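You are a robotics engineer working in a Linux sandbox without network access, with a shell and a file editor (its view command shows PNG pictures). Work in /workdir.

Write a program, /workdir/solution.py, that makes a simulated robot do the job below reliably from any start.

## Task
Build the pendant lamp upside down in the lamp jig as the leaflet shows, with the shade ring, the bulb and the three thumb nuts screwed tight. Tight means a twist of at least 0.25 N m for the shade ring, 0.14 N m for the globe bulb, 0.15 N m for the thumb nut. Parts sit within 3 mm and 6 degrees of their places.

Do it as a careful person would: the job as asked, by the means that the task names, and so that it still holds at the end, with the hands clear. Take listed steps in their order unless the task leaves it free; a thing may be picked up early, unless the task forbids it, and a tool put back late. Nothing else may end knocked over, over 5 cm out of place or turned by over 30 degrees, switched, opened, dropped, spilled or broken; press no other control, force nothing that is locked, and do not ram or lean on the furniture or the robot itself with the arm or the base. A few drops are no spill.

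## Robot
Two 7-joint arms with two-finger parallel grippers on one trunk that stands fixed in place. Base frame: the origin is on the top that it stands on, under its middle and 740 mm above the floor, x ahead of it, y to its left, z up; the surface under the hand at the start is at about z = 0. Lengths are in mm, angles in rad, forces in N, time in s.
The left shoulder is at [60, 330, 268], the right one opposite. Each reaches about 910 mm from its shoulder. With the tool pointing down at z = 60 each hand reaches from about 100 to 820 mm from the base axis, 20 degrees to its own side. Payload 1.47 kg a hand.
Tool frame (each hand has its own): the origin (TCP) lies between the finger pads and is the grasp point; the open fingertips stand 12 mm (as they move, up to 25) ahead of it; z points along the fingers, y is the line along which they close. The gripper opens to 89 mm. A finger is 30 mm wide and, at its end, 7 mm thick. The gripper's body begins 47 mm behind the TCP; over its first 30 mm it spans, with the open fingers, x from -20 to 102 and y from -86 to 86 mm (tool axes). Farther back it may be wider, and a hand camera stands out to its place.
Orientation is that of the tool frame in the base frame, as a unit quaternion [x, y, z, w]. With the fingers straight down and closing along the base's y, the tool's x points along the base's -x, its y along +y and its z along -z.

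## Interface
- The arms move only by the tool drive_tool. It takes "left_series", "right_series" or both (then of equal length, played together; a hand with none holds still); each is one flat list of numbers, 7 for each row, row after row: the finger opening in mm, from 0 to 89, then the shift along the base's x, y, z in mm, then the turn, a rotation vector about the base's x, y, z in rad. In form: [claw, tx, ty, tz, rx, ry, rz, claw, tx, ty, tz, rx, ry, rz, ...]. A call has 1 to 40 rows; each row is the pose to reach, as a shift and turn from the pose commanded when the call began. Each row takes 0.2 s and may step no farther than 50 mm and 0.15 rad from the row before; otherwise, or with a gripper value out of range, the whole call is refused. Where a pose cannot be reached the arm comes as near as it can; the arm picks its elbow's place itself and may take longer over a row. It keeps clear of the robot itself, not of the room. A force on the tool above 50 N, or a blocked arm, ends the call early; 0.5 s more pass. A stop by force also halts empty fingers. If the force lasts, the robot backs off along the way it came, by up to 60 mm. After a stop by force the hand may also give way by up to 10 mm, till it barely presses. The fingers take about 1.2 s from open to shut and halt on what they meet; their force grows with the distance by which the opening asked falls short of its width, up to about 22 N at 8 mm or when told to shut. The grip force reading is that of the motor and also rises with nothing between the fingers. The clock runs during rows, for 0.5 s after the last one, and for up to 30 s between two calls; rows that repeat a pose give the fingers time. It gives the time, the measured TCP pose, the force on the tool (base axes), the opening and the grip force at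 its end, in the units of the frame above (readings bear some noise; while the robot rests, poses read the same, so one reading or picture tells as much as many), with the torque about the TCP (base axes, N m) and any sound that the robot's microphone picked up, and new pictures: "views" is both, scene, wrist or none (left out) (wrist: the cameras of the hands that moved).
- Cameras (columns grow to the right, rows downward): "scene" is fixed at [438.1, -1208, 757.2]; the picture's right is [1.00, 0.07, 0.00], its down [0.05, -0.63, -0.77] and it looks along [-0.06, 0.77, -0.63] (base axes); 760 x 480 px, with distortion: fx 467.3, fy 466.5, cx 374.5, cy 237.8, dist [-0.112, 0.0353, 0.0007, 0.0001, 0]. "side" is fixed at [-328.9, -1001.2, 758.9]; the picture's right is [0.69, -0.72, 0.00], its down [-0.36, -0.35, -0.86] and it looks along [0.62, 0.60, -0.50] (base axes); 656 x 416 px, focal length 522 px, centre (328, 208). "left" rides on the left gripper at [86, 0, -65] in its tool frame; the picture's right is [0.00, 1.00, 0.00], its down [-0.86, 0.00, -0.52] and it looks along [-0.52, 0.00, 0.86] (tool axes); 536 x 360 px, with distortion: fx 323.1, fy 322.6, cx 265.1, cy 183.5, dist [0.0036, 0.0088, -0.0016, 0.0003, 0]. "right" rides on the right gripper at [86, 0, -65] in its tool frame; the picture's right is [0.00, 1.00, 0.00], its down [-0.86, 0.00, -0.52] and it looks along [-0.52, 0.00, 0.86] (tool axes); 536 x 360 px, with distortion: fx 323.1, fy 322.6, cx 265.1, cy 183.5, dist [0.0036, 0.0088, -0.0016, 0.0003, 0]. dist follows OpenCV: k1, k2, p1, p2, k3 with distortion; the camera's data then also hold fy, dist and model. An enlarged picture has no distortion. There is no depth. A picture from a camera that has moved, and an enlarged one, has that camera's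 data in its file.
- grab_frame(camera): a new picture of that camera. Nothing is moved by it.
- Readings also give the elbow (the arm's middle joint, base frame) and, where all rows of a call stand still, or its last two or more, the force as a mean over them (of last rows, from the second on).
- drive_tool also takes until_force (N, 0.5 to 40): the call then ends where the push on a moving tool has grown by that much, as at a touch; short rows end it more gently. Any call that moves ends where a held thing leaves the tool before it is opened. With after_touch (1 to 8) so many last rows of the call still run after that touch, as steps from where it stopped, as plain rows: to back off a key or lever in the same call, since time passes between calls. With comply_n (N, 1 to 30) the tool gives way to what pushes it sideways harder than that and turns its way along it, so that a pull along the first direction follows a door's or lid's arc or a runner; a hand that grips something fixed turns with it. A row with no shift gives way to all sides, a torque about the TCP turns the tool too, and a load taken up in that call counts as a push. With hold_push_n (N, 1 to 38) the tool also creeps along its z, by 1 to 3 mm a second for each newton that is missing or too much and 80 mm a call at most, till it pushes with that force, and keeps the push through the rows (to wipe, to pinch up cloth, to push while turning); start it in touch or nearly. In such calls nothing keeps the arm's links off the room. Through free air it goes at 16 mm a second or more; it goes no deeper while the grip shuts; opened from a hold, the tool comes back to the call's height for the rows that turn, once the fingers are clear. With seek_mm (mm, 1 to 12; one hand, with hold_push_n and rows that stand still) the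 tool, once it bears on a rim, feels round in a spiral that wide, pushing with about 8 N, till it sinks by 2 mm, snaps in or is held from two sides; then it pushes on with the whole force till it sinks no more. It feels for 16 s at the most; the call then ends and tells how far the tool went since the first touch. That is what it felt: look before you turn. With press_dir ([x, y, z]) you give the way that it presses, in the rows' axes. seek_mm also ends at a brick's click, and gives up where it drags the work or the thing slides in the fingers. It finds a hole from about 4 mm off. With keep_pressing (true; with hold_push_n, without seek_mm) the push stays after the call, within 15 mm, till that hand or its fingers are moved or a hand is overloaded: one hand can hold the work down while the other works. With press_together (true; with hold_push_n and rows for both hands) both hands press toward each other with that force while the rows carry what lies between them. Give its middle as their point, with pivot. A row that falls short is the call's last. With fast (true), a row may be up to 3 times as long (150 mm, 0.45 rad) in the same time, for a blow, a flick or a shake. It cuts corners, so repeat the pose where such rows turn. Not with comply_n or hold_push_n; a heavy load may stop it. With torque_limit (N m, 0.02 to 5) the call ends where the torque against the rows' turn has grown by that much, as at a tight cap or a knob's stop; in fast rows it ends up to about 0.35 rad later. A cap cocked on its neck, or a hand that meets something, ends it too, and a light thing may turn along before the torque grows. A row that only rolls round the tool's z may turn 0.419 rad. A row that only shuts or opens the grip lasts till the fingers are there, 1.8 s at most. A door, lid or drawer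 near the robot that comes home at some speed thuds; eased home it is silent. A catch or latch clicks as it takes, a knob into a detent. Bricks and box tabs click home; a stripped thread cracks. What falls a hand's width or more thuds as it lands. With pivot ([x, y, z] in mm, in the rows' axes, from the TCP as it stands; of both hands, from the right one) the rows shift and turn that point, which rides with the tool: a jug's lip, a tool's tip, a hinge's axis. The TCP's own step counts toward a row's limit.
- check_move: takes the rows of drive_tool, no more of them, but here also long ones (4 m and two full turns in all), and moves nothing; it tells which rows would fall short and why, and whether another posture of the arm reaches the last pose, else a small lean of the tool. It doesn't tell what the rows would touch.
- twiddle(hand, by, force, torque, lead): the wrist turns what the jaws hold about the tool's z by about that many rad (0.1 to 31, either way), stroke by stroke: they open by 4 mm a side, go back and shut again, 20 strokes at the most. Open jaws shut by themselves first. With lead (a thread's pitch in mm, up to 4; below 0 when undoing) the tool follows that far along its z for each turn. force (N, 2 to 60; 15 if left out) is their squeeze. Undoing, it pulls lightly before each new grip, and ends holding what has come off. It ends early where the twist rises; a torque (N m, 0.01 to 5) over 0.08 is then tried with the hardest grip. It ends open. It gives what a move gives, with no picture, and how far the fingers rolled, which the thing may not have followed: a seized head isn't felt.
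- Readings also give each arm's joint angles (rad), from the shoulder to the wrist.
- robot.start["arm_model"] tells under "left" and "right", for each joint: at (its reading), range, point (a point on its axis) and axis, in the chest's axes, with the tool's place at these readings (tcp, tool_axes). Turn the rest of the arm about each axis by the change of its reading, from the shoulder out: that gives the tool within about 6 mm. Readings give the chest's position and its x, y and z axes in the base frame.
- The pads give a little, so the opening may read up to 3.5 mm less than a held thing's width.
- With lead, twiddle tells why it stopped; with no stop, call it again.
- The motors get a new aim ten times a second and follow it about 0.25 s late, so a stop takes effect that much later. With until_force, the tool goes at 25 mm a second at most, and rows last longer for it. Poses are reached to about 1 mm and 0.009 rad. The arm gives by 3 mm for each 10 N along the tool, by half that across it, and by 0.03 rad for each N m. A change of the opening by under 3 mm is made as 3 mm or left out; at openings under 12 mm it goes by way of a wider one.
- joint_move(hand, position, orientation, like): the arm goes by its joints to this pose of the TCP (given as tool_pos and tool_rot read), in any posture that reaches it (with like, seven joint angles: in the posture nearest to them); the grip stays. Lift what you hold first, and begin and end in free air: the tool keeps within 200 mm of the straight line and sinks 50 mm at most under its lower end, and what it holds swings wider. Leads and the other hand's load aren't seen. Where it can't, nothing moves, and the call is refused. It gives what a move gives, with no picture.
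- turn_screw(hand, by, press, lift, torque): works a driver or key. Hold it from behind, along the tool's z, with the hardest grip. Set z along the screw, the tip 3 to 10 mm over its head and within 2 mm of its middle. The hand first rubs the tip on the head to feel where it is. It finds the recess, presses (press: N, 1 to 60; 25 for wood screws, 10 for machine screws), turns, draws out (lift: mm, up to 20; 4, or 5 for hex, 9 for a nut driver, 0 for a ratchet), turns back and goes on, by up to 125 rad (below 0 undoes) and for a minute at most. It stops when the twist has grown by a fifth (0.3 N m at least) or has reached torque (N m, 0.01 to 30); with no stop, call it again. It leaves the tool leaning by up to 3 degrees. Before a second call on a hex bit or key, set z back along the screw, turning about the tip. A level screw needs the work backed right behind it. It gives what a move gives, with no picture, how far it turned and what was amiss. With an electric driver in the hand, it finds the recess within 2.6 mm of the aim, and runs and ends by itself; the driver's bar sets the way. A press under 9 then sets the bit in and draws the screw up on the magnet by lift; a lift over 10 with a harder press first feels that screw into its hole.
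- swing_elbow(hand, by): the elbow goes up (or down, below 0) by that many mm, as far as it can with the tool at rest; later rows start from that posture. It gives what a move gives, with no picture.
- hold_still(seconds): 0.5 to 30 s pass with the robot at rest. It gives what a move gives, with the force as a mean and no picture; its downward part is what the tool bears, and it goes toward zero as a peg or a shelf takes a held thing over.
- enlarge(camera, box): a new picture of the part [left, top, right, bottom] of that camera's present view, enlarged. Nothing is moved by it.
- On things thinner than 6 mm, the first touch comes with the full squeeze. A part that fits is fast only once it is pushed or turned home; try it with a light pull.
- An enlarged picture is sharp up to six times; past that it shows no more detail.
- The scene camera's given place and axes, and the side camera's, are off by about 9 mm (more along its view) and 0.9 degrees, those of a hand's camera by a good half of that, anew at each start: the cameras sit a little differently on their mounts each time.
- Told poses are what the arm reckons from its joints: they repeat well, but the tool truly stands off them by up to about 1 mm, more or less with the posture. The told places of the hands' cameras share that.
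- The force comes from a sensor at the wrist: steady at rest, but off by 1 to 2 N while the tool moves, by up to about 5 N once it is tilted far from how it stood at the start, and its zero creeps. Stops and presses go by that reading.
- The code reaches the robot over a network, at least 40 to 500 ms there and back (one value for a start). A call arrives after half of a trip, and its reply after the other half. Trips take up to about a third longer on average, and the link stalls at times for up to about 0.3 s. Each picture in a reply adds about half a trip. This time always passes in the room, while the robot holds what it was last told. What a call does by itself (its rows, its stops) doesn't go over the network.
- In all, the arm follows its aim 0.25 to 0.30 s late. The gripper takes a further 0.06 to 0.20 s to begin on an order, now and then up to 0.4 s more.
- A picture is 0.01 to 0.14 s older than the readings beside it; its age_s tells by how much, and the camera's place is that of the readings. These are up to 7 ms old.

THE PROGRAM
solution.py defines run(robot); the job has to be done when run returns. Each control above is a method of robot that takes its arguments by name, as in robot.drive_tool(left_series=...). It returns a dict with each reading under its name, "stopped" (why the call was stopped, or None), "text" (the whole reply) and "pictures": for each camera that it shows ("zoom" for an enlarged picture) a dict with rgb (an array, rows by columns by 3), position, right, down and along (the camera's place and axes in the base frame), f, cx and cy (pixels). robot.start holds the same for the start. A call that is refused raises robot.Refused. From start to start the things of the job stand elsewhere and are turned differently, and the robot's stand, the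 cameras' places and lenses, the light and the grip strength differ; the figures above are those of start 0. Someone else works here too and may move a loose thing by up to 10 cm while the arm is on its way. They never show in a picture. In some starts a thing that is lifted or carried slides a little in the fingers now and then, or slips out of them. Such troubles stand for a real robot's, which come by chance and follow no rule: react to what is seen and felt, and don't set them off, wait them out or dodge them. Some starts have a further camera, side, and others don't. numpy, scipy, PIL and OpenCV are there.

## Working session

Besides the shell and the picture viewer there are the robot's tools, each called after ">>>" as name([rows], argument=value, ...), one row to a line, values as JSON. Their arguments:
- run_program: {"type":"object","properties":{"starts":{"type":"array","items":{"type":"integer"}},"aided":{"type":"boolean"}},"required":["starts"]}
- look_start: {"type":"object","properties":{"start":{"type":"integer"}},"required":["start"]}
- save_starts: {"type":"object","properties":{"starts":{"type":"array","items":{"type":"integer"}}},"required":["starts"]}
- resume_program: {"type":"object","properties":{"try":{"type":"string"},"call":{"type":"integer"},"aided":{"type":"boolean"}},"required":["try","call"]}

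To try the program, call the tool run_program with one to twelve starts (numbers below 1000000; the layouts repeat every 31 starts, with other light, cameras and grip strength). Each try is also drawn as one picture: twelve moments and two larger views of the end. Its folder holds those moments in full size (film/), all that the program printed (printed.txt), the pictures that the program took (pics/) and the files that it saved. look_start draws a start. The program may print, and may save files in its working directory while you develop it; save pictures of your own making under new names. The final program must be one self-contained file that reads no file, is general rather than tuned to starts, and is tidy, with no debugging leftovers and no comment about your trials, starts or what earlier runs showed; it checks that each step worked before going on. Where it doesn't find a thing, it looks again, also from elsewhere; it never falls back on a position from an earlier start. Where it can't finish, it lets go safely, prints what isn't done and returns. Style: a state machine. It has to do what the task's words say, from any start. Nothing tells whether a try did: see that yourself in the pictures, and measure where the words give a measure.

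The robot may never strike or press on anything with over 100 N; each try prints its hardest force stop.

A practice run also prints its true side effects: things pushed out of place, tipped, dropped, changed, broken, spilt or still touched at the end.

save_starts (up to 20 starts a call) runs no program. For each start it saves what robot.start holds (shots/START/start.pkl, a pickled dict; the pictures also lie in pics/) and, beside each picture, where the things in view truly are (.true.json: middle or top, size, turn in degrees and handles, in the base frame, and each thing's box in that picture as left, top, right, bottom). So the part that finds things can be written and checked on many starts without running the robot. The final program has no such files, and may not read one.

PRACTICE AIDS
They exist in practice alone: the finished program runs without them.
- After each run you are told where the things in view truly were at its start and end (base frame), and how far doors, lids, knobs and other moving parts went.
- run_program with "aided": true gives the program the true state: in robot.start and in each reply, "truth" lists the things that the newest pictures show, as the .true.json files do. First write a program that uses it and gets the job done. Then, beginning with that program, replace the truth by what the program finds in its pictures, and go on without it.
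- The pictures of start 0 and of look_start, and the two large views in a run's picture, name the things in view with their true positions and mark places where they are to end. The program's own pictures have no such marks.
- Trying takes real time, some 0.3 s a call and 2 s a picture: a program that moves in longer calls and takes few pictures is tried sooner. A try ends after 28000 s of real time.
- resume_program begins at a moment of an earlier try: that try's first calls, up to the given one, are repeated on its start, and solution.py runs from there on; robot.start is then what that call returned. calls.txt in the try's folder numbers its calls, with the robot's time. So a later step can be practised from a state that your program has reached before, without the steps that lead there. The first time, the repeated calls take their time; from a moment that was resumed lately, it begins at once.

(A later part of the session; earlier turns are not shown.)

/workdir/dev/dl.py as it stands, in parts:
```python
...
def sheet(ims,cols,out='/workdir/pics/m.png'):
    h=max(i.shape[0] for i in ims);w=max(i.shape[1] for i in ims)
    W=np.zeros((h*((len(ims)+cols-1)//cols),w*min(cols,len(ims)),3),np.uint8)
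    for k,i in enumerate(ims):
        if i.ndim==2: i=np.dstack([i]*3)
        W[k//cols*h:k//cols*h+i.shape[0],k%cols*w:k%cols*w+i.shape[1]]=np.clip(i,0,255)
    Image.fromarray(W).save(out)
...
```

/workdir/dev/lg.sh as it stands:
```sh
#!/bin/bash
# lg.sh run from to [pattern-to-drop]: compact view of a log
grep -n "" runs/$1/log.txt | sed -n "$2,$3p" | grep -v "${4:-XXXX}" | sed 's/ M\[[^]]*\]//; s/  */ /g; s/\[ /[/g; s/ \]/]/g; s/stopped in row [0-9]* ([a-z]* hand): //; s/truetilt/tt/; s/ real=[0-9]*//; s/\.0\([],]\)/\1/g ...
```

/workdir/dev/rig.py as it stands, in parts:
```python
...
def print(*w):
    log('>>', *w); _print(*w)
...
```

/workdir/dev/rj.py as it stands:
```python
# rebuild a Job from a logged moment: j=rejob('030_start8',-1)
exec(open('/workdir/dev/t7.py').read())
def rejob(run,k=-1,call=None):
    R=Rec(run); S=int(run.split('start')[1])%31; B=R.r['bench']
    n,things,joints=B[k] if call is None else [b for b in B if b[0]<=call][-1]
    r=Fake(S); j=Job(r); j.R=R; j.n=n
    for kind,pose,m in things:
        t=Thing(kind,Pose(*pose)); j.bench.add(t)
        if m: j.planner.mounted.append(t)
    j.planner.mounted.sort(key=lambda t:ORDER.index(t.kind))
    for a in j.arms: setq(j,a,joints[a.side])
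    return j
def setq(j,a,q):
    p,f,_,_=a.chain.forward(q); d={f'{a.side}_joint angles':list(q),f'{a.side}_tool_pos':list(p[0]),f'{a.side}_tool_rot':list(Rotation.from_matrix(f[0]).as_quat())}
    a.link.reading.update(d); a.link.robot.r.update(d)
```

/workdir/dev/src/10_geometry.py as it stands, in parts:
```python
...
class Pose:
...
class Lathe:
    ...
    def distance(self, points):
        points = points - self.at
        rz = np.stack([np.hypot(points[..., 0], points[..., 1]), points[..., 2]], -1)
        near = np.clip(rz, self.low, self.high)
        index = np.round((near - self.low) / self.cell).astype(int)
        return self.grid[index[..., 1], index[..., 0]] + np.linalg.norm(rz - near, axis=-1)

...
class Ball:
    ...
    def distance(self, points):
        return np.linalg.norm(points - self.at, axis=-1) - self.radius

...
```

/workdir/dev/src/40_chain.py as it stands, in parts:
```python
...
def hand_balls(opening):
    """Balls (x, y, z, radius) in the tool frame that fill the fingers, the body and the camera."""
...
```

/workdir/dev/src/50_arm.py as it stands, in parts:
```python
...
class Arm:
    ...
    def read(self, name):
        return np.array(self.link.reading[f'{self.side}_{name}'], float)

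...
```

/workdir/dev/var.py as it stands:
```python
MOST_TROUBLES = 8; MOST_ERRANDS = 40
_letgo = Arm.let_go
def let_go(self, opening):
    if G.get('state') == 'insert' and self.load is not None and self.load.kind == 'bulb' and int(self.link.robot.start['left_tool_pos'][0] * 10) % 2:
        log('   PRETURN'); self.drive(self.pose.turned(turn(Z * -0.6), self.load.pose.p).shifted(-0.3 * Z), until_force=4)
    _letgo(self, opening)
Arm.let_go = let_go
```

```bash
cd /workdir/dev; cat > v4.py <<'EOF'
exec(open('/workdir/dev/rj.py').read())
ims=[]
for run,n,p,gap,kind in (('030_start19',41,(358.5,-216.9,39),55.6,'socket'),('030_start19',62,(347.3,-209.8,37.6),45.9,'socket'),('030_start26',298,(367.4,166.8,40),64,'bulb'),('030_start4',215,(518.2,268.8,31.6),73.9,'ring')):
    j=rejob(run,call=n); P=j.R.pic(n); T=Pose(p,P.tool.R); b=hand_balls(gap); c=T(b[:,:3]); ims.append(P.rgb[::-1,::-1])
    print(run,'tool axes z-comp',T.R[2],'axis',T.axis)
    z=c[:,2]-b[:,3]; 
    for k in np.argsort(z)[:3]: print('  table',z[k].round(1),b[k])
    k=np.argmin(np.where(b[:,3]>8,z,999)); print('  table big',z[k].round(1),b[k])
    for t in j.bench.things:
        d=t.distance(c)-b[:,3]; k=d.argmin()
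        if d[k]<25: print('  ',t.kind,d[k].round(1),b[k],t.middle)
sheet(ims,2)
EOF
python3 v4.py; cd ..; W=150 dev/lg.sh 030_start4 275 295 | grep -i "ring"; W=170 dev/lg.sh 030_start19 89 110 | grep -v "drive "
```

```text
030_start19 tool axes z-comp [-0.28 -0.52 -0.81] axis [-0.02  0.59 -0.81]
  table 1.7 [12.5  31.4  17.05  3.7 ]
  table 3.4 [ 6.25 31.4  17.05  3.7 ]
  table 5.2 [ 0.   31.4  17.05  3.7 ]
  table big 26.9 [  8.    38.8  -25.35  10.  ]
   block 14.7 [ 86.   9. -67.  13.] [ 482.65 -299.63   18.25]
   jig 2.8 [-12.5  -31.4   17.05   3.7 ] [ 405.38 -129.64   21.77]
   bulb 22.2 [ -6.    53.8  -40.35  13.  ] [ 275.19 -319.5    19.94]
   socket 7.8 [12.5  31.4  10.65  3.7 ] [ 364.44 -210.03   22.58]
   nut 9.1 [-12.5   31.4   17.05   3.7 ] [ 309.78 -230.86    7.3 ]
030_start19 tool axes z-comp [-0.28 -0.52 -0.81] axis [-0.02  0.59 -0.81]
  table 1.6 [12.5  26.55 18.58  3.7 ]
  table 3.4 [ 6.25 26.55 18.58  3.7 ]
  table 5.2 [ 0.   26.55 18.58  3.7 ]
  table big 27.0 [  8.    33.95 -23.82  10.  ]
   block 15.9 [ 86.   9. -67.  13.] [ 482.65 -299.63   18.25]
   jig 3.4 [  6.25 -26.55  18.58   3.7 ] [ 405.38 -129.64   21.77]
   socket 3.6 [  0.   -26.55  18.58   3.7 ] [ 364.48 -210.14   22.39]
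   nut 4.0 [-9.5  28.95  2.18  6.5 ] [ 310.36 -230.91    7.3 ]
030_start26 tool axes z-comp [ 0.27  0.51 -0.82] axis [-0.03  0.58 -0.82]
  table 2.3 [-12.5  -35.6   15.31   3.7 ]
  table 3.9 [ -6.25 -35.6   15.31   3.7 ]
  table 5.6 [  0.   -35.6   15.31   3.7 ]
  table big 28.0 [ -8.   -43.   -27.09  10.  ]
   bulb 6.5 [ 0.   35.6  15.31  3.7 ] [355.57 187.83  22.09]
   nut 23.1 [ -6.   -58.   -42.09  13.  ] [380.82  83.41   7.38]
030_start4 tool axes z-comp [ 0.  0. -1.] axis [ 0. -0. -1.]
  table 15.1 [-12.5  -40.55  12.71   3.7 ]
  table 15.1 [ -6.25 -40.55  12.71   3.7 ]
  table 15.1 [  0.   -40.55  12.71   3.7 ]
  table big 51.2 [ -8.   -47.95 -29.69  10.  ]
   leaflet 24.6 [ 86.  -9. -67.  13.] [722.81 255.11  98.12]
   ring 9.3 [  0.   -40.55  12.71   3.7 ] [517.68 270.61   7.15]
283: sight@230 40 [(0.1, 1114)] moved [0. 0. 0.] ring [517.4 268.9 -0.4] tilt 0.0 ERR [-23.6 -58.1 -0.4] tt 0 FAILED
289:APPROACH t=461.2 left ring spot=[520. 519.7 0.]
292: sight@233 150 [(0.6, 369)] moved [0.7 -0.3 0.] ring [541.3 327.3 0.3] tilt 0.0 ERR [0.3 0.3 0.3] tt 0 
89:APPROACH t=171.9 right socket spot=[410.8 141.9 27.4]
91: #79 188.6 joint r p[360.9,-263.2,100.7] F[-0.3,-0.4,0] g55.6 
92: sight@80 150 [(0.45, 437), (0.35, 184), (0.38, 184)] moved [-0. -0.2 -0.6] socket [406.6 -238.9 25.9] tilt 94.2 ERR [-0. 0.3 -0.8] tt 96 
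93:PLAN t=188.6 
94:APPROACH t=188.6 right socket spot=[410.8 141.9 27.4]
96: #82 198.4 joint r p[360.8,-262.9,99.6] F[-0.2,-0.4,-0.1] g45.6 
97: sight@83 150 [(0.48, 436), (0.41, 183), (0.4, 183)] moved [-0.2 -0.4 0.5] socket [406.4 -239.2 26.7] tilt 94.4 ERR [-0.2 -0. -0.3] tt 96 
98:GRIP t=198.4 
100: #85 206.7 driveF r p[359.5,-229.4,53.8] F[-0.2,-0.3,0] g45.6 
101: #86 208.7 driveF r p[359.5,-216.7,37.8] F[-0.5,0,1.1] g45.6 TOUCH
102: #87 209.8 driveF r p[359.5,-216.9,37.7] F[-0.1,0.1,1.6] g45.6 TOUCH
105:SET_ASIDE t=213.1 
107: REFUSED joint_move right [359.1 141.6 110.3] refused: it found no way there; nothing moved
109: REFUSED joint_move right [359.1 141.6 110.3] refused: it found no way there; nothing moved
```

View /workdir/pics/m.png

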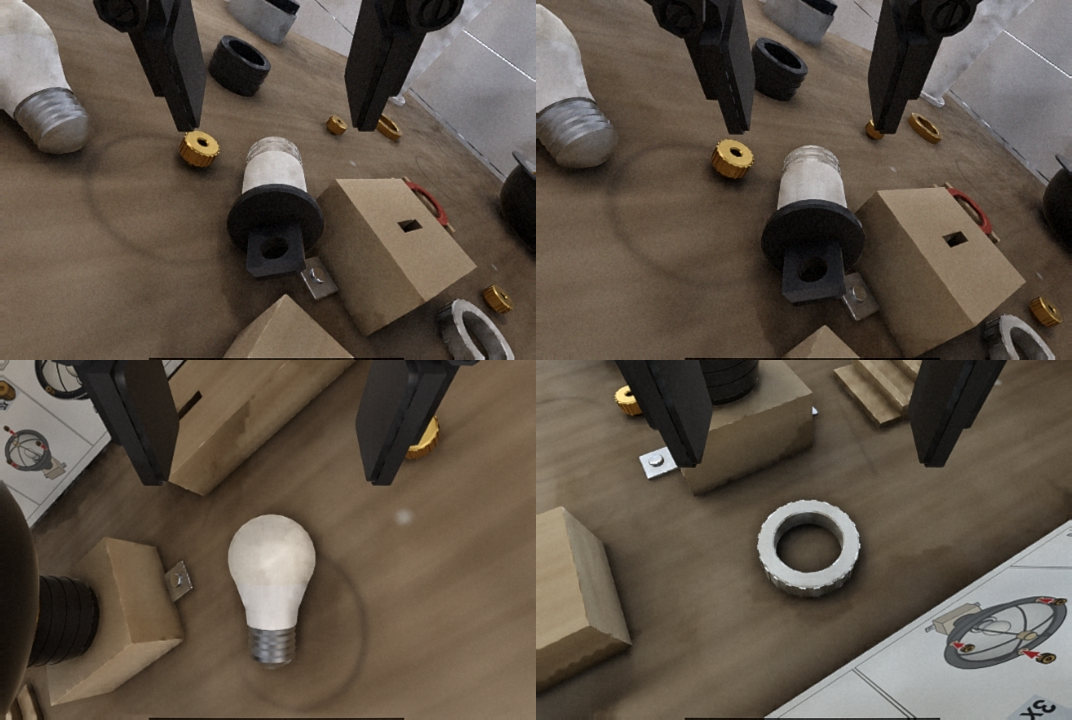

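```bash
cd /workdir; W=170 dev/lg.sh 030_start0 868 917; echo; W=170 dev/lg.sh 030_start8 62 82; echo;  W=170 dev/lg.sh 030_start17 866 880; echo; W=190 dev/lg.sh 030_start13 408 436
```

```text
868:APPROACH t=1071.2 left bulb spot=None
869: #672 1073.0 drive l p[404.9,-130.2,205.8] F[-1.3,1.1,-0.4] g64.0 
870: #673 1074.1 drive l p[404.8,-130.2,250.4] F[-1.4,1,-0.7] g64.0 
871: #674 1078.4 joint l p[183.3,-66.1,221.8] F[-1.4,1.4,-0.7] g64.0 
872: #675 1079.8 drive l p[183.3,-66.6,71.4] F[-1.6,1.5,-0.7] g64.0 
873: sight@676 150 [(0.69, 163)] moved [-0.7 0.4 -0.2] bulb [177.5 -201.8 10.8] tilt 78.4 ERR [-0.8 0.3 -0.7] tt 79 
874:GRIP t=1079.8 
875: #677 1080.9 drive l p[182.2,-75,66.6] F[-1.3,1.1,-0.7] g64.0 
876: #678 1084.1 driveF l p[181.8,-115.1,40.6] F[-1.9,1.5,-0.5] g64.0 
877: #679 1085.9 driveF l p[179.7,-134.2,28.7] F[-1.7,1.2,-0.3] g64.0 
878: #680 1088.1 drive l p[179.7,-134.2,28.8] F[-1.5,1.3,-0.1] g45.9 
879: #681 1089.9 drive l p[179.7,-133.3,68.8] F[-1.7,1.5,-0.6] g45.9 
880:ALIGN t=1089.9 
881: #682 1092.3 drive l p[179.8,-133.6,279.3] F[-1.8,1.4,-0.8] g45.9 
882: REFUSED joint_move left [405. -126. 287.7] refused: it found no way there; nothing moved
883: REFUSED joint_move left [405. -126. 272.7] refused: it found no way there; nothing moved
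884: REFUSED joint_move left [406. -126.2 272.7] refused: it found no way there; nothing moved
885: REFUSED joint_move left [406. -126.2 257.7] refused: it found no way there; nothing moved
886: REFUSED joint_move left [407. -126.6 257.7] refused: it found no way there; nothing moved
887: REFUSED joint_move left [407. -126.6 257.7] refused: it found no way there; nothing moved
888: REFUSED joint_move left [407.8 -127.3 257.7] refused: it found no way there; nothing moved
889: REFUSED joint_move left [407.8 -127.3 242.7] refused: it found no way there; nothing moved
890:>> ALIGN: the left hand finds no way
891:RECOVER t=1092.3 
892: #683 1094.1 drive l p[179.9,-133.6,299.6] F[-1.5,1.1,-0.6] g45.9 
893:SET_ASIDE t=1094.1 
894: #684 1096.1 joint l p[180.2,-133.4,84.1] F[-1.9,1.4,-0.9] g45.9 
895: #685 1097.0 drive l p[181.6,-133.8,62.4] F[-1.8,1.3,-0.7] g45.9 
896: #686 1100.2 driveF l p[180.4,-133.4,43.7] F[-1.5,1.4,-0.8] g45.9 
897: #687 1103.5 driveF l p[180.9,-134,28.9] F[-1.7,1.6,-0.1] g45.9 TOUCH
898: #688 1104.8 driveF l p[181,-133.9,28.9] F[-1.4,1.8,0.2] g45.9 TOUCH
899: #689 1106.2 drive l p[181,-133.9,28.9] F[-1.7,1.6,-0.6] g57.7 
900: #690 1107.7 drive l p[181.9,-65.7,71.1] F[-1.7,1.2,-0.5] g57.7 
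901: sight@691 100 [(0.7, 163)] moved [-0.6 -0.7 -0.8] bulb [178.4 -202.1 11.1] tilt 78.6 ERR [-1.6 0.1 -0.6] tt 79 
902:PLAN t=1107.7 
903:APPROACH t=1107.7 left bulb spot=None
904: #692 1109.1 drive l p[183.4,-65.5,70.9] F[-1.9,1.1,-0.5] g63.6 
905: #693 1110.2 joint l p[182.2,-65.6,70.9] F[-1.8,1.2,-0.7] g63.6 
906: sight@694 150 [(0.7, 163)] moved [0.5 -0. -0.2] bulb [178.9 -202.1 10.9] tilt 78.7 ERR [-1.1 0.1 -0.9] tt 79 
907:GRIP t=1110.2 
908: #695 1111.2 drive l p[181.4,-75,66.6] F[-1.6,1.2,-0.6] g63.6 
909: #696 1114.5 driveF l p[181.5,-115.4,40.4] F[-1.8,1.5,-0.5] g63.6 
910: #697 1116.3 driveF l p[180.1,-134.5,29] F[-1.6,1.5,-0.9] g63.6 
911: #698 1117.9 drive l p[180.1,-134.4,29] F[-1.9,1.6,-0.8] g45.9 
912: #699 1119.7 drive l p[180,-133.7,68.9] F[-1.9,1.2,-0.8] g45.9 
913:ALIGN t=1119.7 
914: #700 1121.7 drive l p[179.9,-133.6,233.9] F[-1.8,1.3,-0.5] g36.6 the held thing left the tool; the commanded pose is now the measured one
915:>> ALIGN: the held thing left the tool; the commanded pose is now the measured one
916:FINISH t=1121.7 
917:>> Not done: bulb, guard, nut, nut, nut.

62: height socket 16.2
63:PLAN t=135.9 
64:APPROACH t=135.9 left sleeve spot=None
65: #64 141.2 drive l p[403.7,-130.2,207.5] F[0.1,0.2,0.2] g71.6 
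66: #65 142.9 joint l p[248.5,-326.4,111.3] F[-0.2,0.3,-0.1] g71.6 
67: sight@66 150 [(0.55, 381)] moved [-0.5 0.4 -0.5] sleeve [248.6 -326.2 -1.4] tilt 0.0 ERR [-0.4 -0.2 -1.4] tt 0 
68:GRIP t=142.9 
69: #67 144.3 drive l p[248.9,-326.2,103.5] F[-0.1,0.3,0.3] g71.6 
70: #68 147.7 driveF l p[248.9,-326.4,54.1] F[0.1,0,0.5] g71.6 
71: #69 149.6 driveF l p[248.4,-326.5,31.4] F[-0.3,-0.2,0.5] g71.6 
72: #70 151.7 drive l p[248.5,-326.6,31.8] F[-0.1,-0.2,0.4] g53.2 
73: #71 153.4 drive l p[248.6,-326,72] F[-0.3,-0.3,0.1] g42.8 the held thing left the tool; the commanded pose is now the measured one
74:>> GRIP: the held thing left the tool; the commanded pose is now the measured one
75:RECOVER t=153.4 
76: #72 155.0 drive l p[248.5,-326,72.1] F[-0.3,0.2,0] g71.6 
77: #73 156.8 drive l p[247.7,-326.1,151.8] F[-0.2,-0.2,0.1] g71.6 
78:>> Looking for the sleeve.
79:SEARCH t=156.8 
80: #74 159.2 joint l p[458.8,350.7,369.6] F[0,0.1,0.1] g71.6 
81: #75 161.4 joint r p[260.7,-324.8,329.2] F[0,0.4,0] g88.7 
82: #76 163.2 joint r p[260.5,-324.8,329] F[-0.5,0.3,0.4] g88.7 

866: height guard 83.8
867:PLAN t=1224.1 
868:APPROACH t=1224.1 right guard spot=None
869: #630 1227.8 drive r p[408.3,-129.8,336.6] F[-0.1,-0.5,-0.2] g42.0 
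870: #631 1229.0 joint r p[407.3,-130.4,337.3] F[-0.1,-0.6,-0.4] g42.0 
871:GRIP t=1229.0 
872: #633 1230.4 drive r p[405.9,-129.5,327.3] F[0,-0.4,0] g42.0 
873: #634 1233.8 driveF r p[406.9,-129.9,278.5] F[-0.1,-0.5,-0.2] g42.0 
874: #635 1235.8 driveF r p[405.9,-130.5,257.7] F[-0.1,-0.6,-0.2] g42.0 
875: #636 1237.7 drive r p[405.9,-130.6,257.8] F[-0.1,-0.4,-0.1] g24.0 
876: #637 1239.2 drive r p[406.5,-130.7,297.6] F[-0.2,-0.5,-0.1] g15.2 the held thing left the tool; the commanded pose is now the measured one
877:>> GRIP: the held thing left the tool; the commanded pose is now the measured one
878:RECOVER t=1239.2 
879: #638 1241.1 drive r p[406.5,-130.7,297.4] F[0,-0.5,-0.1] g42.0 
880:>> Looking for the guard.

408: height ring 86.0
409:PLAN t=681.7 
410:APPROACH t=681.7 right bulb spot=None
411: #312 684.0 drive r p[403.8,-131.7,204.4] F[-0.3,-0.1,-0.2] g64.4 
412: #313 685.3 drive r p[403.4,-132,250] F[-0.1,-0.3,-0.1] g64.4 
413: #314 688.6 joint r p[365.4,-419.3,237.7] F[0.2,-0.2,0.3] g64.4 
414: #315 690.6 drive r p[365.5,-418.7,72.8] F[0.3,-0.3,0] g64.4 
415: sight@316 150 [(0.7, 162)] moved [-0.5 0.9 1.1] bulb [438.4 -304.4 12.4] tilt 78.1 ERR [-1.7 -0. 1.1] tt 79 
416:GRIP t=690.6 
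417: #317 692.1 drive r p[370.5,-411.3,69.5] F[0.1,-0.7,0.3] g64.4 
418: #318 695.5 driveF r p[391.5,-377.9,42.6] F[0,-0.6,0.2] g64.4 
419: #319 697.5 driveF r p[401.8,-361.3,31.7] F[-0.3,-0.8,-0.2] g64.4 
420: #320 699.3 drive r p[401.6,-361.4,30.7] F[0.1,-0.8,0.2] g45.6 
421: #321 701.4 drive r p[401.8,-361.6,71.5] F[-0.3,-0.2,-0.2] g45.6 
422:ALIGN t=701.4 
423: #322 703.9 drive r p[401.8,-360.9,311] F[-0.3,-0.6,-0.2] g46.0 
424: #323 707.3 joint r p[401.4,-128.8,317.2] F[0,-0.5,-0.2] g46.0 
425: #324 708.6 drive r p[401.5,-128.8,241.7] F[-0.1,-0.2,-0.1] g46.0 
426: fit39@325 (0.08, 129) 0.14 moved [0. 0. -0.] bulb [404.8 -130.8 171.5] tilt 0.1 ERR [-17.2 9.1 0.5] tt 34 FAILED
427:>> ALIGN: the bulb does not show in the grip
428:RECOVER t=708.6 
429: #326 710.4 drive r p[402.1,-128.9,261.6] F[-0.5,-0.5,-0.1] g46.0 
430:SET_ASIDE t=710.4 
431: #327 716.2 drive r p[401.2,-128.9,306.6] F[0,-0.8,-0.3] g46.0 
432: #328 719.5 joint r p[323.4,-378.1,294.3] F[-0.3,-0.6,-0.3] g46.0 
433: #329 721.5 drive r p[324.4,-377.7,84] F[0,-0.4,0] g46.0 
434: #330 722.5 drive r p[323.1,-378.1,62.6] F[-0.1,-0.7,-0.5] g46.0 
435: #331 723.7 driveF r p[323.1,-378.2,62.2] F[0.1,-0.7,0.2] g46.0 TOUCH
436:>> SET_ASIDE: the bulb does not get down to the table
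```

```bash
cd /workdir && wc -l dev/src/*.py dev/rig.py dev/var.py
```

```text
   266 dev/src/10_geometry.py
    60 dev/src/15_shapes.py
   153 dev/src/20_picture.py
    60 dev/src/25_mount.py
   160 dev/src/30_finding.py
   114 dev/src/40_chain.py
    72 dev/src/45_bench.py
   350 dev/src/50_arm.py
   241 dev/src/60_plans.py
   103 dev/src/70_scout.py
   340 dev/src/90_job.py
    93 dev/rig.py
     7 dev/var.py
  2019 total
```

```bash
cd /workdir && cat dev/src/10_geometry.py dev/src/15_shapes.py
```

```text
from collections import Counter
from contextlib import contextmanager, suppress
from enum import Enum, auto
from functools import cache, cached_property
from itertools import islice, product
from typing import NamedTuple

import cv2
import numpy as np
from scipy import ndimage
from scipy.optimize import least_squares
from scipy.spatial.transform import Rotation

cv2.setNumThreads(1)

# ---------------------------------------------------------------------------
# Geometry (mm, rad)
# ---------------------------------------------------------------------------

X, Y, Z = np.eye(3)
DOWN = np.diag([-1.0, 1.0, -1.0])


def unit(v):
    v = np.asarray(v, float)
    return v / np.maximum(np.linalg.norm(v, axis=-1, keepdims=True), 1e-12)


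def turn(vector):
    return Rotation.from_rotvec(vector).as_matrix()


def turn_vector(matrix):
    return Rotation.from_matrix(matrix).as_rotvec()


def swing(a, b):
    """The smallest rotation that takes direction a to direction b."""
    return turn(unit(np.cross(a, b) + 1e-9 * X) * angle_between(a, b))


def angle_between(a, b):
    return float(np.arccos(np.clip(unit(a) @ unit(b), -1, 1)))


def wrap(angle, period=2 * np.pi):
    return (angle + period / 2) % period - period / 2


def heading(angle):
    angle = np.asarray(angle, float)
    return np.stack([np.cos(angle), np.sin(angle), 0 * angle], -1)


def flat_distance(a, b):
    return float(np.hypot(a[0] - b[0], a[1] - b[1]))


class Pose:
    def __init__(self, p=(0, 0, 0), R=np.eye(3)):
        self.p, self.R = np.array(p, float), np.array(R, float)

    def __mul__(self, other):
        return Pose(self.R @ other.p + self.p, self.R @ other.R)

    def __call__(self, points):
        return np.asarray(points, float) @ self.R.T + self.p

    def inverse(self):
        return Pose(-self.R.T @ self.p, self.R.T)

    def shifted(self, by):
        return Pose(self.p + by, self.R)

    def turned(self, rotation, about=None):
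        about = self.p if about is None else about
        return Pose(about + rotation @ (self.p - about), rotation @ self.R)

    @property
    def axis(self):
        return self.R[:, 2]

    @property
    def yaw(self):
        return float(np.arctan2(self.R[1, 0], self.R[0, 0]))

    @property
    def tilt(self):
        return angle_between(self.axis, Z)


def upright(p, yaw=0.0):
    return Pose(p, turn(Z * yaw))


def tool_down(p, yaw):
    return Pose(p, turn(Z * yaw) @ DOWN)


# ---------------------------------------------------------------------------
# Solids: each gives a signed distance and the edges that an eye may see
# ---------------------------------------------------------------------------

NOTHING = np.zeros((0, 3))


def around(count):
    return np.linspace(0, 2 * np.pi, count, endpoint=False)


class Lathe:
    """A solid of revolution about z. Rims are (r, z) circles that show; walls are chains whose outlines show."""

    def __init__(self, profile, rims=(), walls=(), at=(0, 0, 0), opaque=True):
        profile, self.rims, self.at = np.array(profile, float), rims, np.array(at, float)
        self.walls = [pair for chain in walls for pair in zip(chain, chain[1:])]
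        self.bulky, self.opaque, self.cell = True, opaque, 0.25
        self.low, self.high = np.array([0.0, profile[:, 1].min() - 4]), profile.max(0) + 4
        mask = np.zeros(np.ceil((self.high - self.low) / self.cell).astype(int)[::-1] + 1, np.uint8)
        cv2.fillPoly(mask, [np.round((profile - self.low) / self.cell * 16).astype(np.int32)], 1, shift=4)
        outside, inside = (cv2.distanceTransform(m, cv2.DIST_L2, 5) for m in (1 - mask, mask))
        self.grid = (outside - np.maximum(inside - 1, 0)) * self.cell
        spokes = heading(around(8 + int(self.high[0] / 8)))
        corners = cv2.approxPolyDP(cv2.convexHull(profile.astype(np.float32)), 1.5, True)[:, 0]
        self.hull = np.vstack([r * spokes + z * Z for r, z in corners if r > 0.25 * (self.high[0] - 4)]) + self.at

    def distance(self, points):
        points = points - self.at
        rz = np.stack([np.hypot(points[..., 0], points[..., 1]), points[..., 2]], -1)
        near = np.clip(rz, self.low, self.high)
        index = np.round((near - self.low) / self.cell).astype(int)
        return self.grid[index[..., 1], index[..., 0]] + np.linalg.norm(rz - near, axis=-1)

    def edges(self, eye):
        eye = eye - self.at
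        points, tangents = [NOTHING], [NOTHING]
        for r, z in self.rims:
            angles = around(int(np.clip(3 * r, 24, 120)))
            points.append(r * heading(angles) + z * Z)
            tangents.append(heading(angles + np.pi / 2))
        reach, bearing = np.hypot(eye[0], eye[1]), np.arctan2(eye[1], eye[0])
        for (r0, z0), (r1, z1) in self.walls:
            dr, dz = r1 - r0, z1 - z0
            cosine = (r0 + dr * (eye[2] - z0) / dz) / max(reach, 1e-6)
            if abs(cosine) < 1:
                count = max(1, int(np.hypot(dr, dz) / 1.5))
                t = (np.arange(count)[:, None] + 0.5) / count
                for out in heading(bearing + np.arccos(cosine) * np.array([1, -1])):
                    points.append((r0 + t * dr) * out + (z0 + t * dz) * Z)
                    tangents.append(np.tile(unit(dr * out + dz * Z), (count, 1)))
        return np.vstack(points) + self.at, np.vstack(tangents)


class Ball:
    bulky = opaque = True

    def __init__(self, at, radius):
        self.at, self.radius = np.array(at, float), radius
        self.hull = self.at + radius * unit([d for d in np.array(list(np.ndindex(3, 3, 3))) - 1 if d.any()])

    def distance(self, points):
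        return np.linalg.norm(points - self.at, axis=-1) - self.radius

    def edges(self, eye):
        sight, sine = unit(eye - self.at), self.radius / np.linalg.norm(eye - self.at)
        ring = heading(around(80)) @ swing(Z, sight).T
        return self.at + self.radius * (sine * sight + np.sqrt(1 - sine ** 2) * ring), np.cross(sight, ring)


class Slab:
    """A box; shows is 'all', 'top' (the edges of its upper face) or None. One that is not solid is a slot."""

    def __init__(self, low, high, shows=None, pose=Pose(), solid=True):
        self.low, self.high = np.minimum(low, high).astype(float), np.maximum(low, high).astype(float)
        self.shows, self.pose, self.bulky, self.opaque = shows, pose, solid, solid
        self.hull = pose(self.low + (self.high - self.low) * np.array(list(np.ndindex(2, 2, 2))))

    def distance(self, points):
        d = np.abs((points - self.pose.p) @ self.pose.R - (self.low + self.high) / 2) - (self.high - self.low) / 2
        return np.linalg.norm(np.maximum(d, 0), axis=-1) + np.minimum(d.max(-1), 0)

    def edges(self, eye):
        points, tangents = [NOTHING], [NOTHING]
        size = self.high - self.low
        for axis in range(3) if self.shows else ():
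            count = int(np.clip(size[axis] / 1.5, 2, 30))
            for corner in np.ndindex(2, 2, 2):
                if not corner[axis] and (self.shows == 'all' or corner[2]):
                    steps = np.outer((np.arange(count) + 0.75) / (count + 0.5), np.eye(3)[axis])
                    points.append(self.low + size * (corner + steps))
                    tangents.append(np.tile(np.eye(3)[axis], (count, 1)))
        return self.pose(np.vstack(points)), np.vstack(tangents) @ self.pose.R.T


class Plate:
    """A convex outline of (x, z) corners, that thick along y, with a round hole (z, radius) through it."""
    bulky = opaque = True

    def __init__(self, corners, thickness, hole):
        self.corners, self.half, self.hole = np.array(corners, float) @ [X, Z], thickness / 2, hole
        self.ends = np.roll(self.corners, -1, 0)
        self.normals = unit(np.cross(Y, self.ends - self.corners))
        self.hull = np.vstack([self.corners + side * self.half * Y for side in (1, -1)])

    def distance(self, points):
        outline = (points @ self.normals.T - (self.corners * self.normals).sum(1)).max(-1)
        hole = self.hole[1] - np.hypot(points[..., 0], points[..., 2] - self.hole[0])
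        return np.max([outline, hole, np.abs(points[..., 1]) - self.half], 0)

    def edges(self, eye):
        ring, lines = heading(around(30))[:, [0, 2, 1]], []
        faces = [side for side in (1, -1) if side * eye[1] - self.half > 0.04 * np.linalg.norm(eye)]
        points = [self.hole[1] * ring + self.hole[0] * Z + side * self.half * Y for side in faces]
        tangents = [np.cross(Y, ring)] * len(faces)
        for a, b, normal in zip(self.corners, self.ends, self.normals):
            facing = normal @ (eye - a) > 0
            lines += [(a + side * self.half * Y, b + side * self.half * Y) for side in (1, -1) if facing or side in faces]
            lines += [(end - self.half * Y, end + self.half * Y) for end in (a, b) if facing]
        for a, b in lines:
            count = int(np.linalg.norm(b - a) / 1.3)
            points.append(np.linspace(a, b, count + 2)[1:-1])
            tangents.append(np.tile(unit(b - a), (count, 1)))
        return np.vstack(points), np.vstack(tangents)


class Wire:
    """A thin rod through these points; it shows, but hides nothing."""
    bulky = opaque = False
    hull = NOTHING

    def __init__(self, points, radius):
        self.points, self.tangents, self.radius = (points[1:] + points[:-1]) / 2, unit(np.diff(points, axis=0)), radius

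    def edges(self, eye):
        aside = self.radius * unit(np.cross(self.tangents, eye - self.points))
        return np.vstack([self.points + aside, self.points - aside]), np.vstack([self.tangents] * 2)


class Shape:
    """Several solids; the hands keep off them by a further margin."""

    def __init__(self, *solids, margin=0.0):
        self.solids, self.margin = solids, margin
        self.hull = np.vstack([solid.hull for solid in solids])
        self.middle = (self.hull.min(0) + self.hull.max(0)) / 2
        self.extent = np.linalg.norm(self.hull - self.middle, axis=1).max() + 2

    def distance(self, points, to_sight=False):
        return np.min([solid.distance(points) for solid in self.solids
                       if (solid.opaque if to_sight else solid.bulky)], 0) - self.margin * (not to_sight)

    def edges(self, eye):
        points, tangents = zip(*(solid.edges(eye) for solid in self.solids))
        return np.vstack(points), np.vstack(tangents)


class Thing:
    def __init__(self, kind, pose, shape=None):
        self.kind, self.pose, self.shape = kind, pose, shape or SHAPES[kind]

    @property
    def middle(self):
        return self.pose(self.shape.middle)

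    def distance(self, points, to_sight=False):
        return self.shape.distance((points - self.pose.p) @ self.pose.R, to_sight)


# ---------------------------------------------------------------------------
# The things on the bench; each frame sits on the axis, at the underside
# ---------------------------------------------------------------------------

def tube(inner, outer, height, bevel=0.8, foot=0.9, at=(0, 0, 0)):
    """Its outer wall begins at the height of the foot."""
    outside = [(outer, foot), (outer, height - bevel)]
    rims = outside + [(outer - bevel, height), (inner + bevel, height), (inner, height - bevel), (inner, min(foot, 2))]
    return Lathe([(inner + bevel, 0), (outer - foot, 0)] + rims, rims, [outside] * (height > 8), at)


JIG_TOP, TAB, SOCKET_TOP = 45.0, 30.0, 102.0
SHADE_RIM, STUD_CIRCLE, STUD_TOP = 80.0, 110.0, 94.0
GLOBE, GLOBE_RADIUS = 60.0, 24.0
KNOB_FOOT, KNOB_TOP = 52.0, 69.0
STUDS = STUD_CIRCLE * heading(around(3))
LEAFLET_FACE = Pose(R=turn(Y * np.radians(35)))

BOWL = [(41 + 58.5 * np.sin(a), 80 - 80 * np.cos(a)) for a in np.linspace(0, 1.533, 16)]
NECK = [(4, 0), (10, 3.5), (13, 6.7), (13, 22), (13.3, 23), (14.1, 28), (15.8, 35), (18.8, 43), (21, 48)]
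ARCH = np.linspace(0.14, np.pi / 2, 22)[:, None]

SHAPES = {
    'jig': Shape(Slab((-45, -40, 0), (45, 40, JIG_TOP), 'top'), Slab((-60, -11, 0), (60, 11, 6)),
                 Slab((-13.8, -3.7, 20), (13.8, 3.7, JIG_TOP), 'top', solid=False)),
    'block': Shape(Slab((-75, -35, 0), (75, 35, 38), 'top')),
    'rest': Shape(Slab((-37.5, -37.5, 0), (37.5, 37.5, 3), 'top'),
                  *(Slab((12 * side, -37.5, 0), (20 * side, 37.5, 15), 'top') for side in (1, -1))),
    'leaflet': Shape(Slab((0, -210, 0), (120, 210, 322), pose=LEAFLET_FACE),
                     *(Wire(LEAFLET_FACE(np.linspace(a, b, 40)), 0) for a, b in (
                         ((0, -210, 2), (0, 210, 2)), ((0, -210, 2), (0, -210, 200)), ((0, 210, 2), (0, 210, 200)))),
                     margin=6),
    'socket': Shape(Lathe([(0, TAB), (23.6, TAB), (24.8, 31), (24.8, 34.7), (23.6, 36), (19.1, 36), (19.1, 99.7), (17.5, SOCKET_TOP),
                           (13.9, SOCKET_TOP), (13.9, 79.5), (0, 79.5)],
                          [(19, 99.6), (13.9, SOCKET_TOP), (13.9, 79.5), (5.1, 79.5), (24.8, 34.7), (24.8, 31), (19.1, 36), (23.6, TAB)],
                          [[(19.1, 37), (19.1, 81)], [(18.9, 84), (18.9, 99)]]),
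                    Plate([(-13.05, TAB), (-13.05, 3.5), (-9.6, 0), (9.6, 0), (13.05, 3.5), (13.05, TAB)], 5.8, (13.4, 7.1))),
    'sleeve': Shape(tube(19.45, 27.05, 32, 0.6)),
    'collar': Shape(tube(19.5, 29, 12)),
    'washer': Shape(tube(19.4, 27.9, 3.6, 0.1, 1.8)),
    'ring': Shape(tube(19.3, 28.4, 14)),
    'nut': Shape(tube(3, 11.25, 16, foot=5.5)),
    'bulb': Shape(Ball((0, 0, GLOBE), GLOBE_RADIUS),
                  Lathe([(0, 0)] + NECK + [(0, 48)], [(13, 6.7), (13.3, 22.8)], [NECK])),
    'shade': Shape(Lathe([(19.7, 0)] + BOWL + [(120, 77), (120, 80), (98, 80)] + [(r - 1.5, z + 2 - z / 40) for r, z in BOWL[::-1]]
                         + [(19.7, 2)], [(98, 80), (120, 80), (19.7, 2)], [BOWL]),
                   *(Lathe([(0, 80), (3, 80), (3, 93), (2, STUD_TOP), (0, STUD_TOP)], [(2.8, 93.3)], [[(3, 81), (3, 93)]], at)
                     for at in STUDS)),
    'stud': Shape(Lathe([(0, 80), (11, 80), (11, 83), (3, 83), (3, 93), (2, STUD_TOP), (0, STUD_TOP)],
                        [(11, 82.5), (2.8, 93.3), (2, STUD_TOP)], [[(3, 84), (3, 93)]])),
    'guard': Shape(Lathe([(0, 46), (60, 36), (92, 0), (100, 0), (90, 26), (62, 44), (0, 55)], opaque=False),
                   Lathe([(0, KNOB_FOOT), (12, KNOB_FOOT), (12, 68), (11, KNOB_TOP), (0, KNOB_TOP)],
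                         [(12, 68), (11, KNOB_TOP)], [[(12, 55), (12, 68)]]),
                   Lathe([(96.4, 2), (98.2, 0.2), (100, 2), (98.2, 3.8)]),
                   Wire(98.2 * heading(np.linspace(0, 2 * np.pi, 91)) + 2 * Z, 1.95),
                   *(Wire(98.2 * np.sin(ARCH) * heading(a + np.pi / 6) + (2 + 50 * np.cos(ARCH)) * Z, 1.45) for a in around(6)),
                   *(tube(3.6, 11, 3, 0.7, 0.7, at) for at in STUDS)),
}
```

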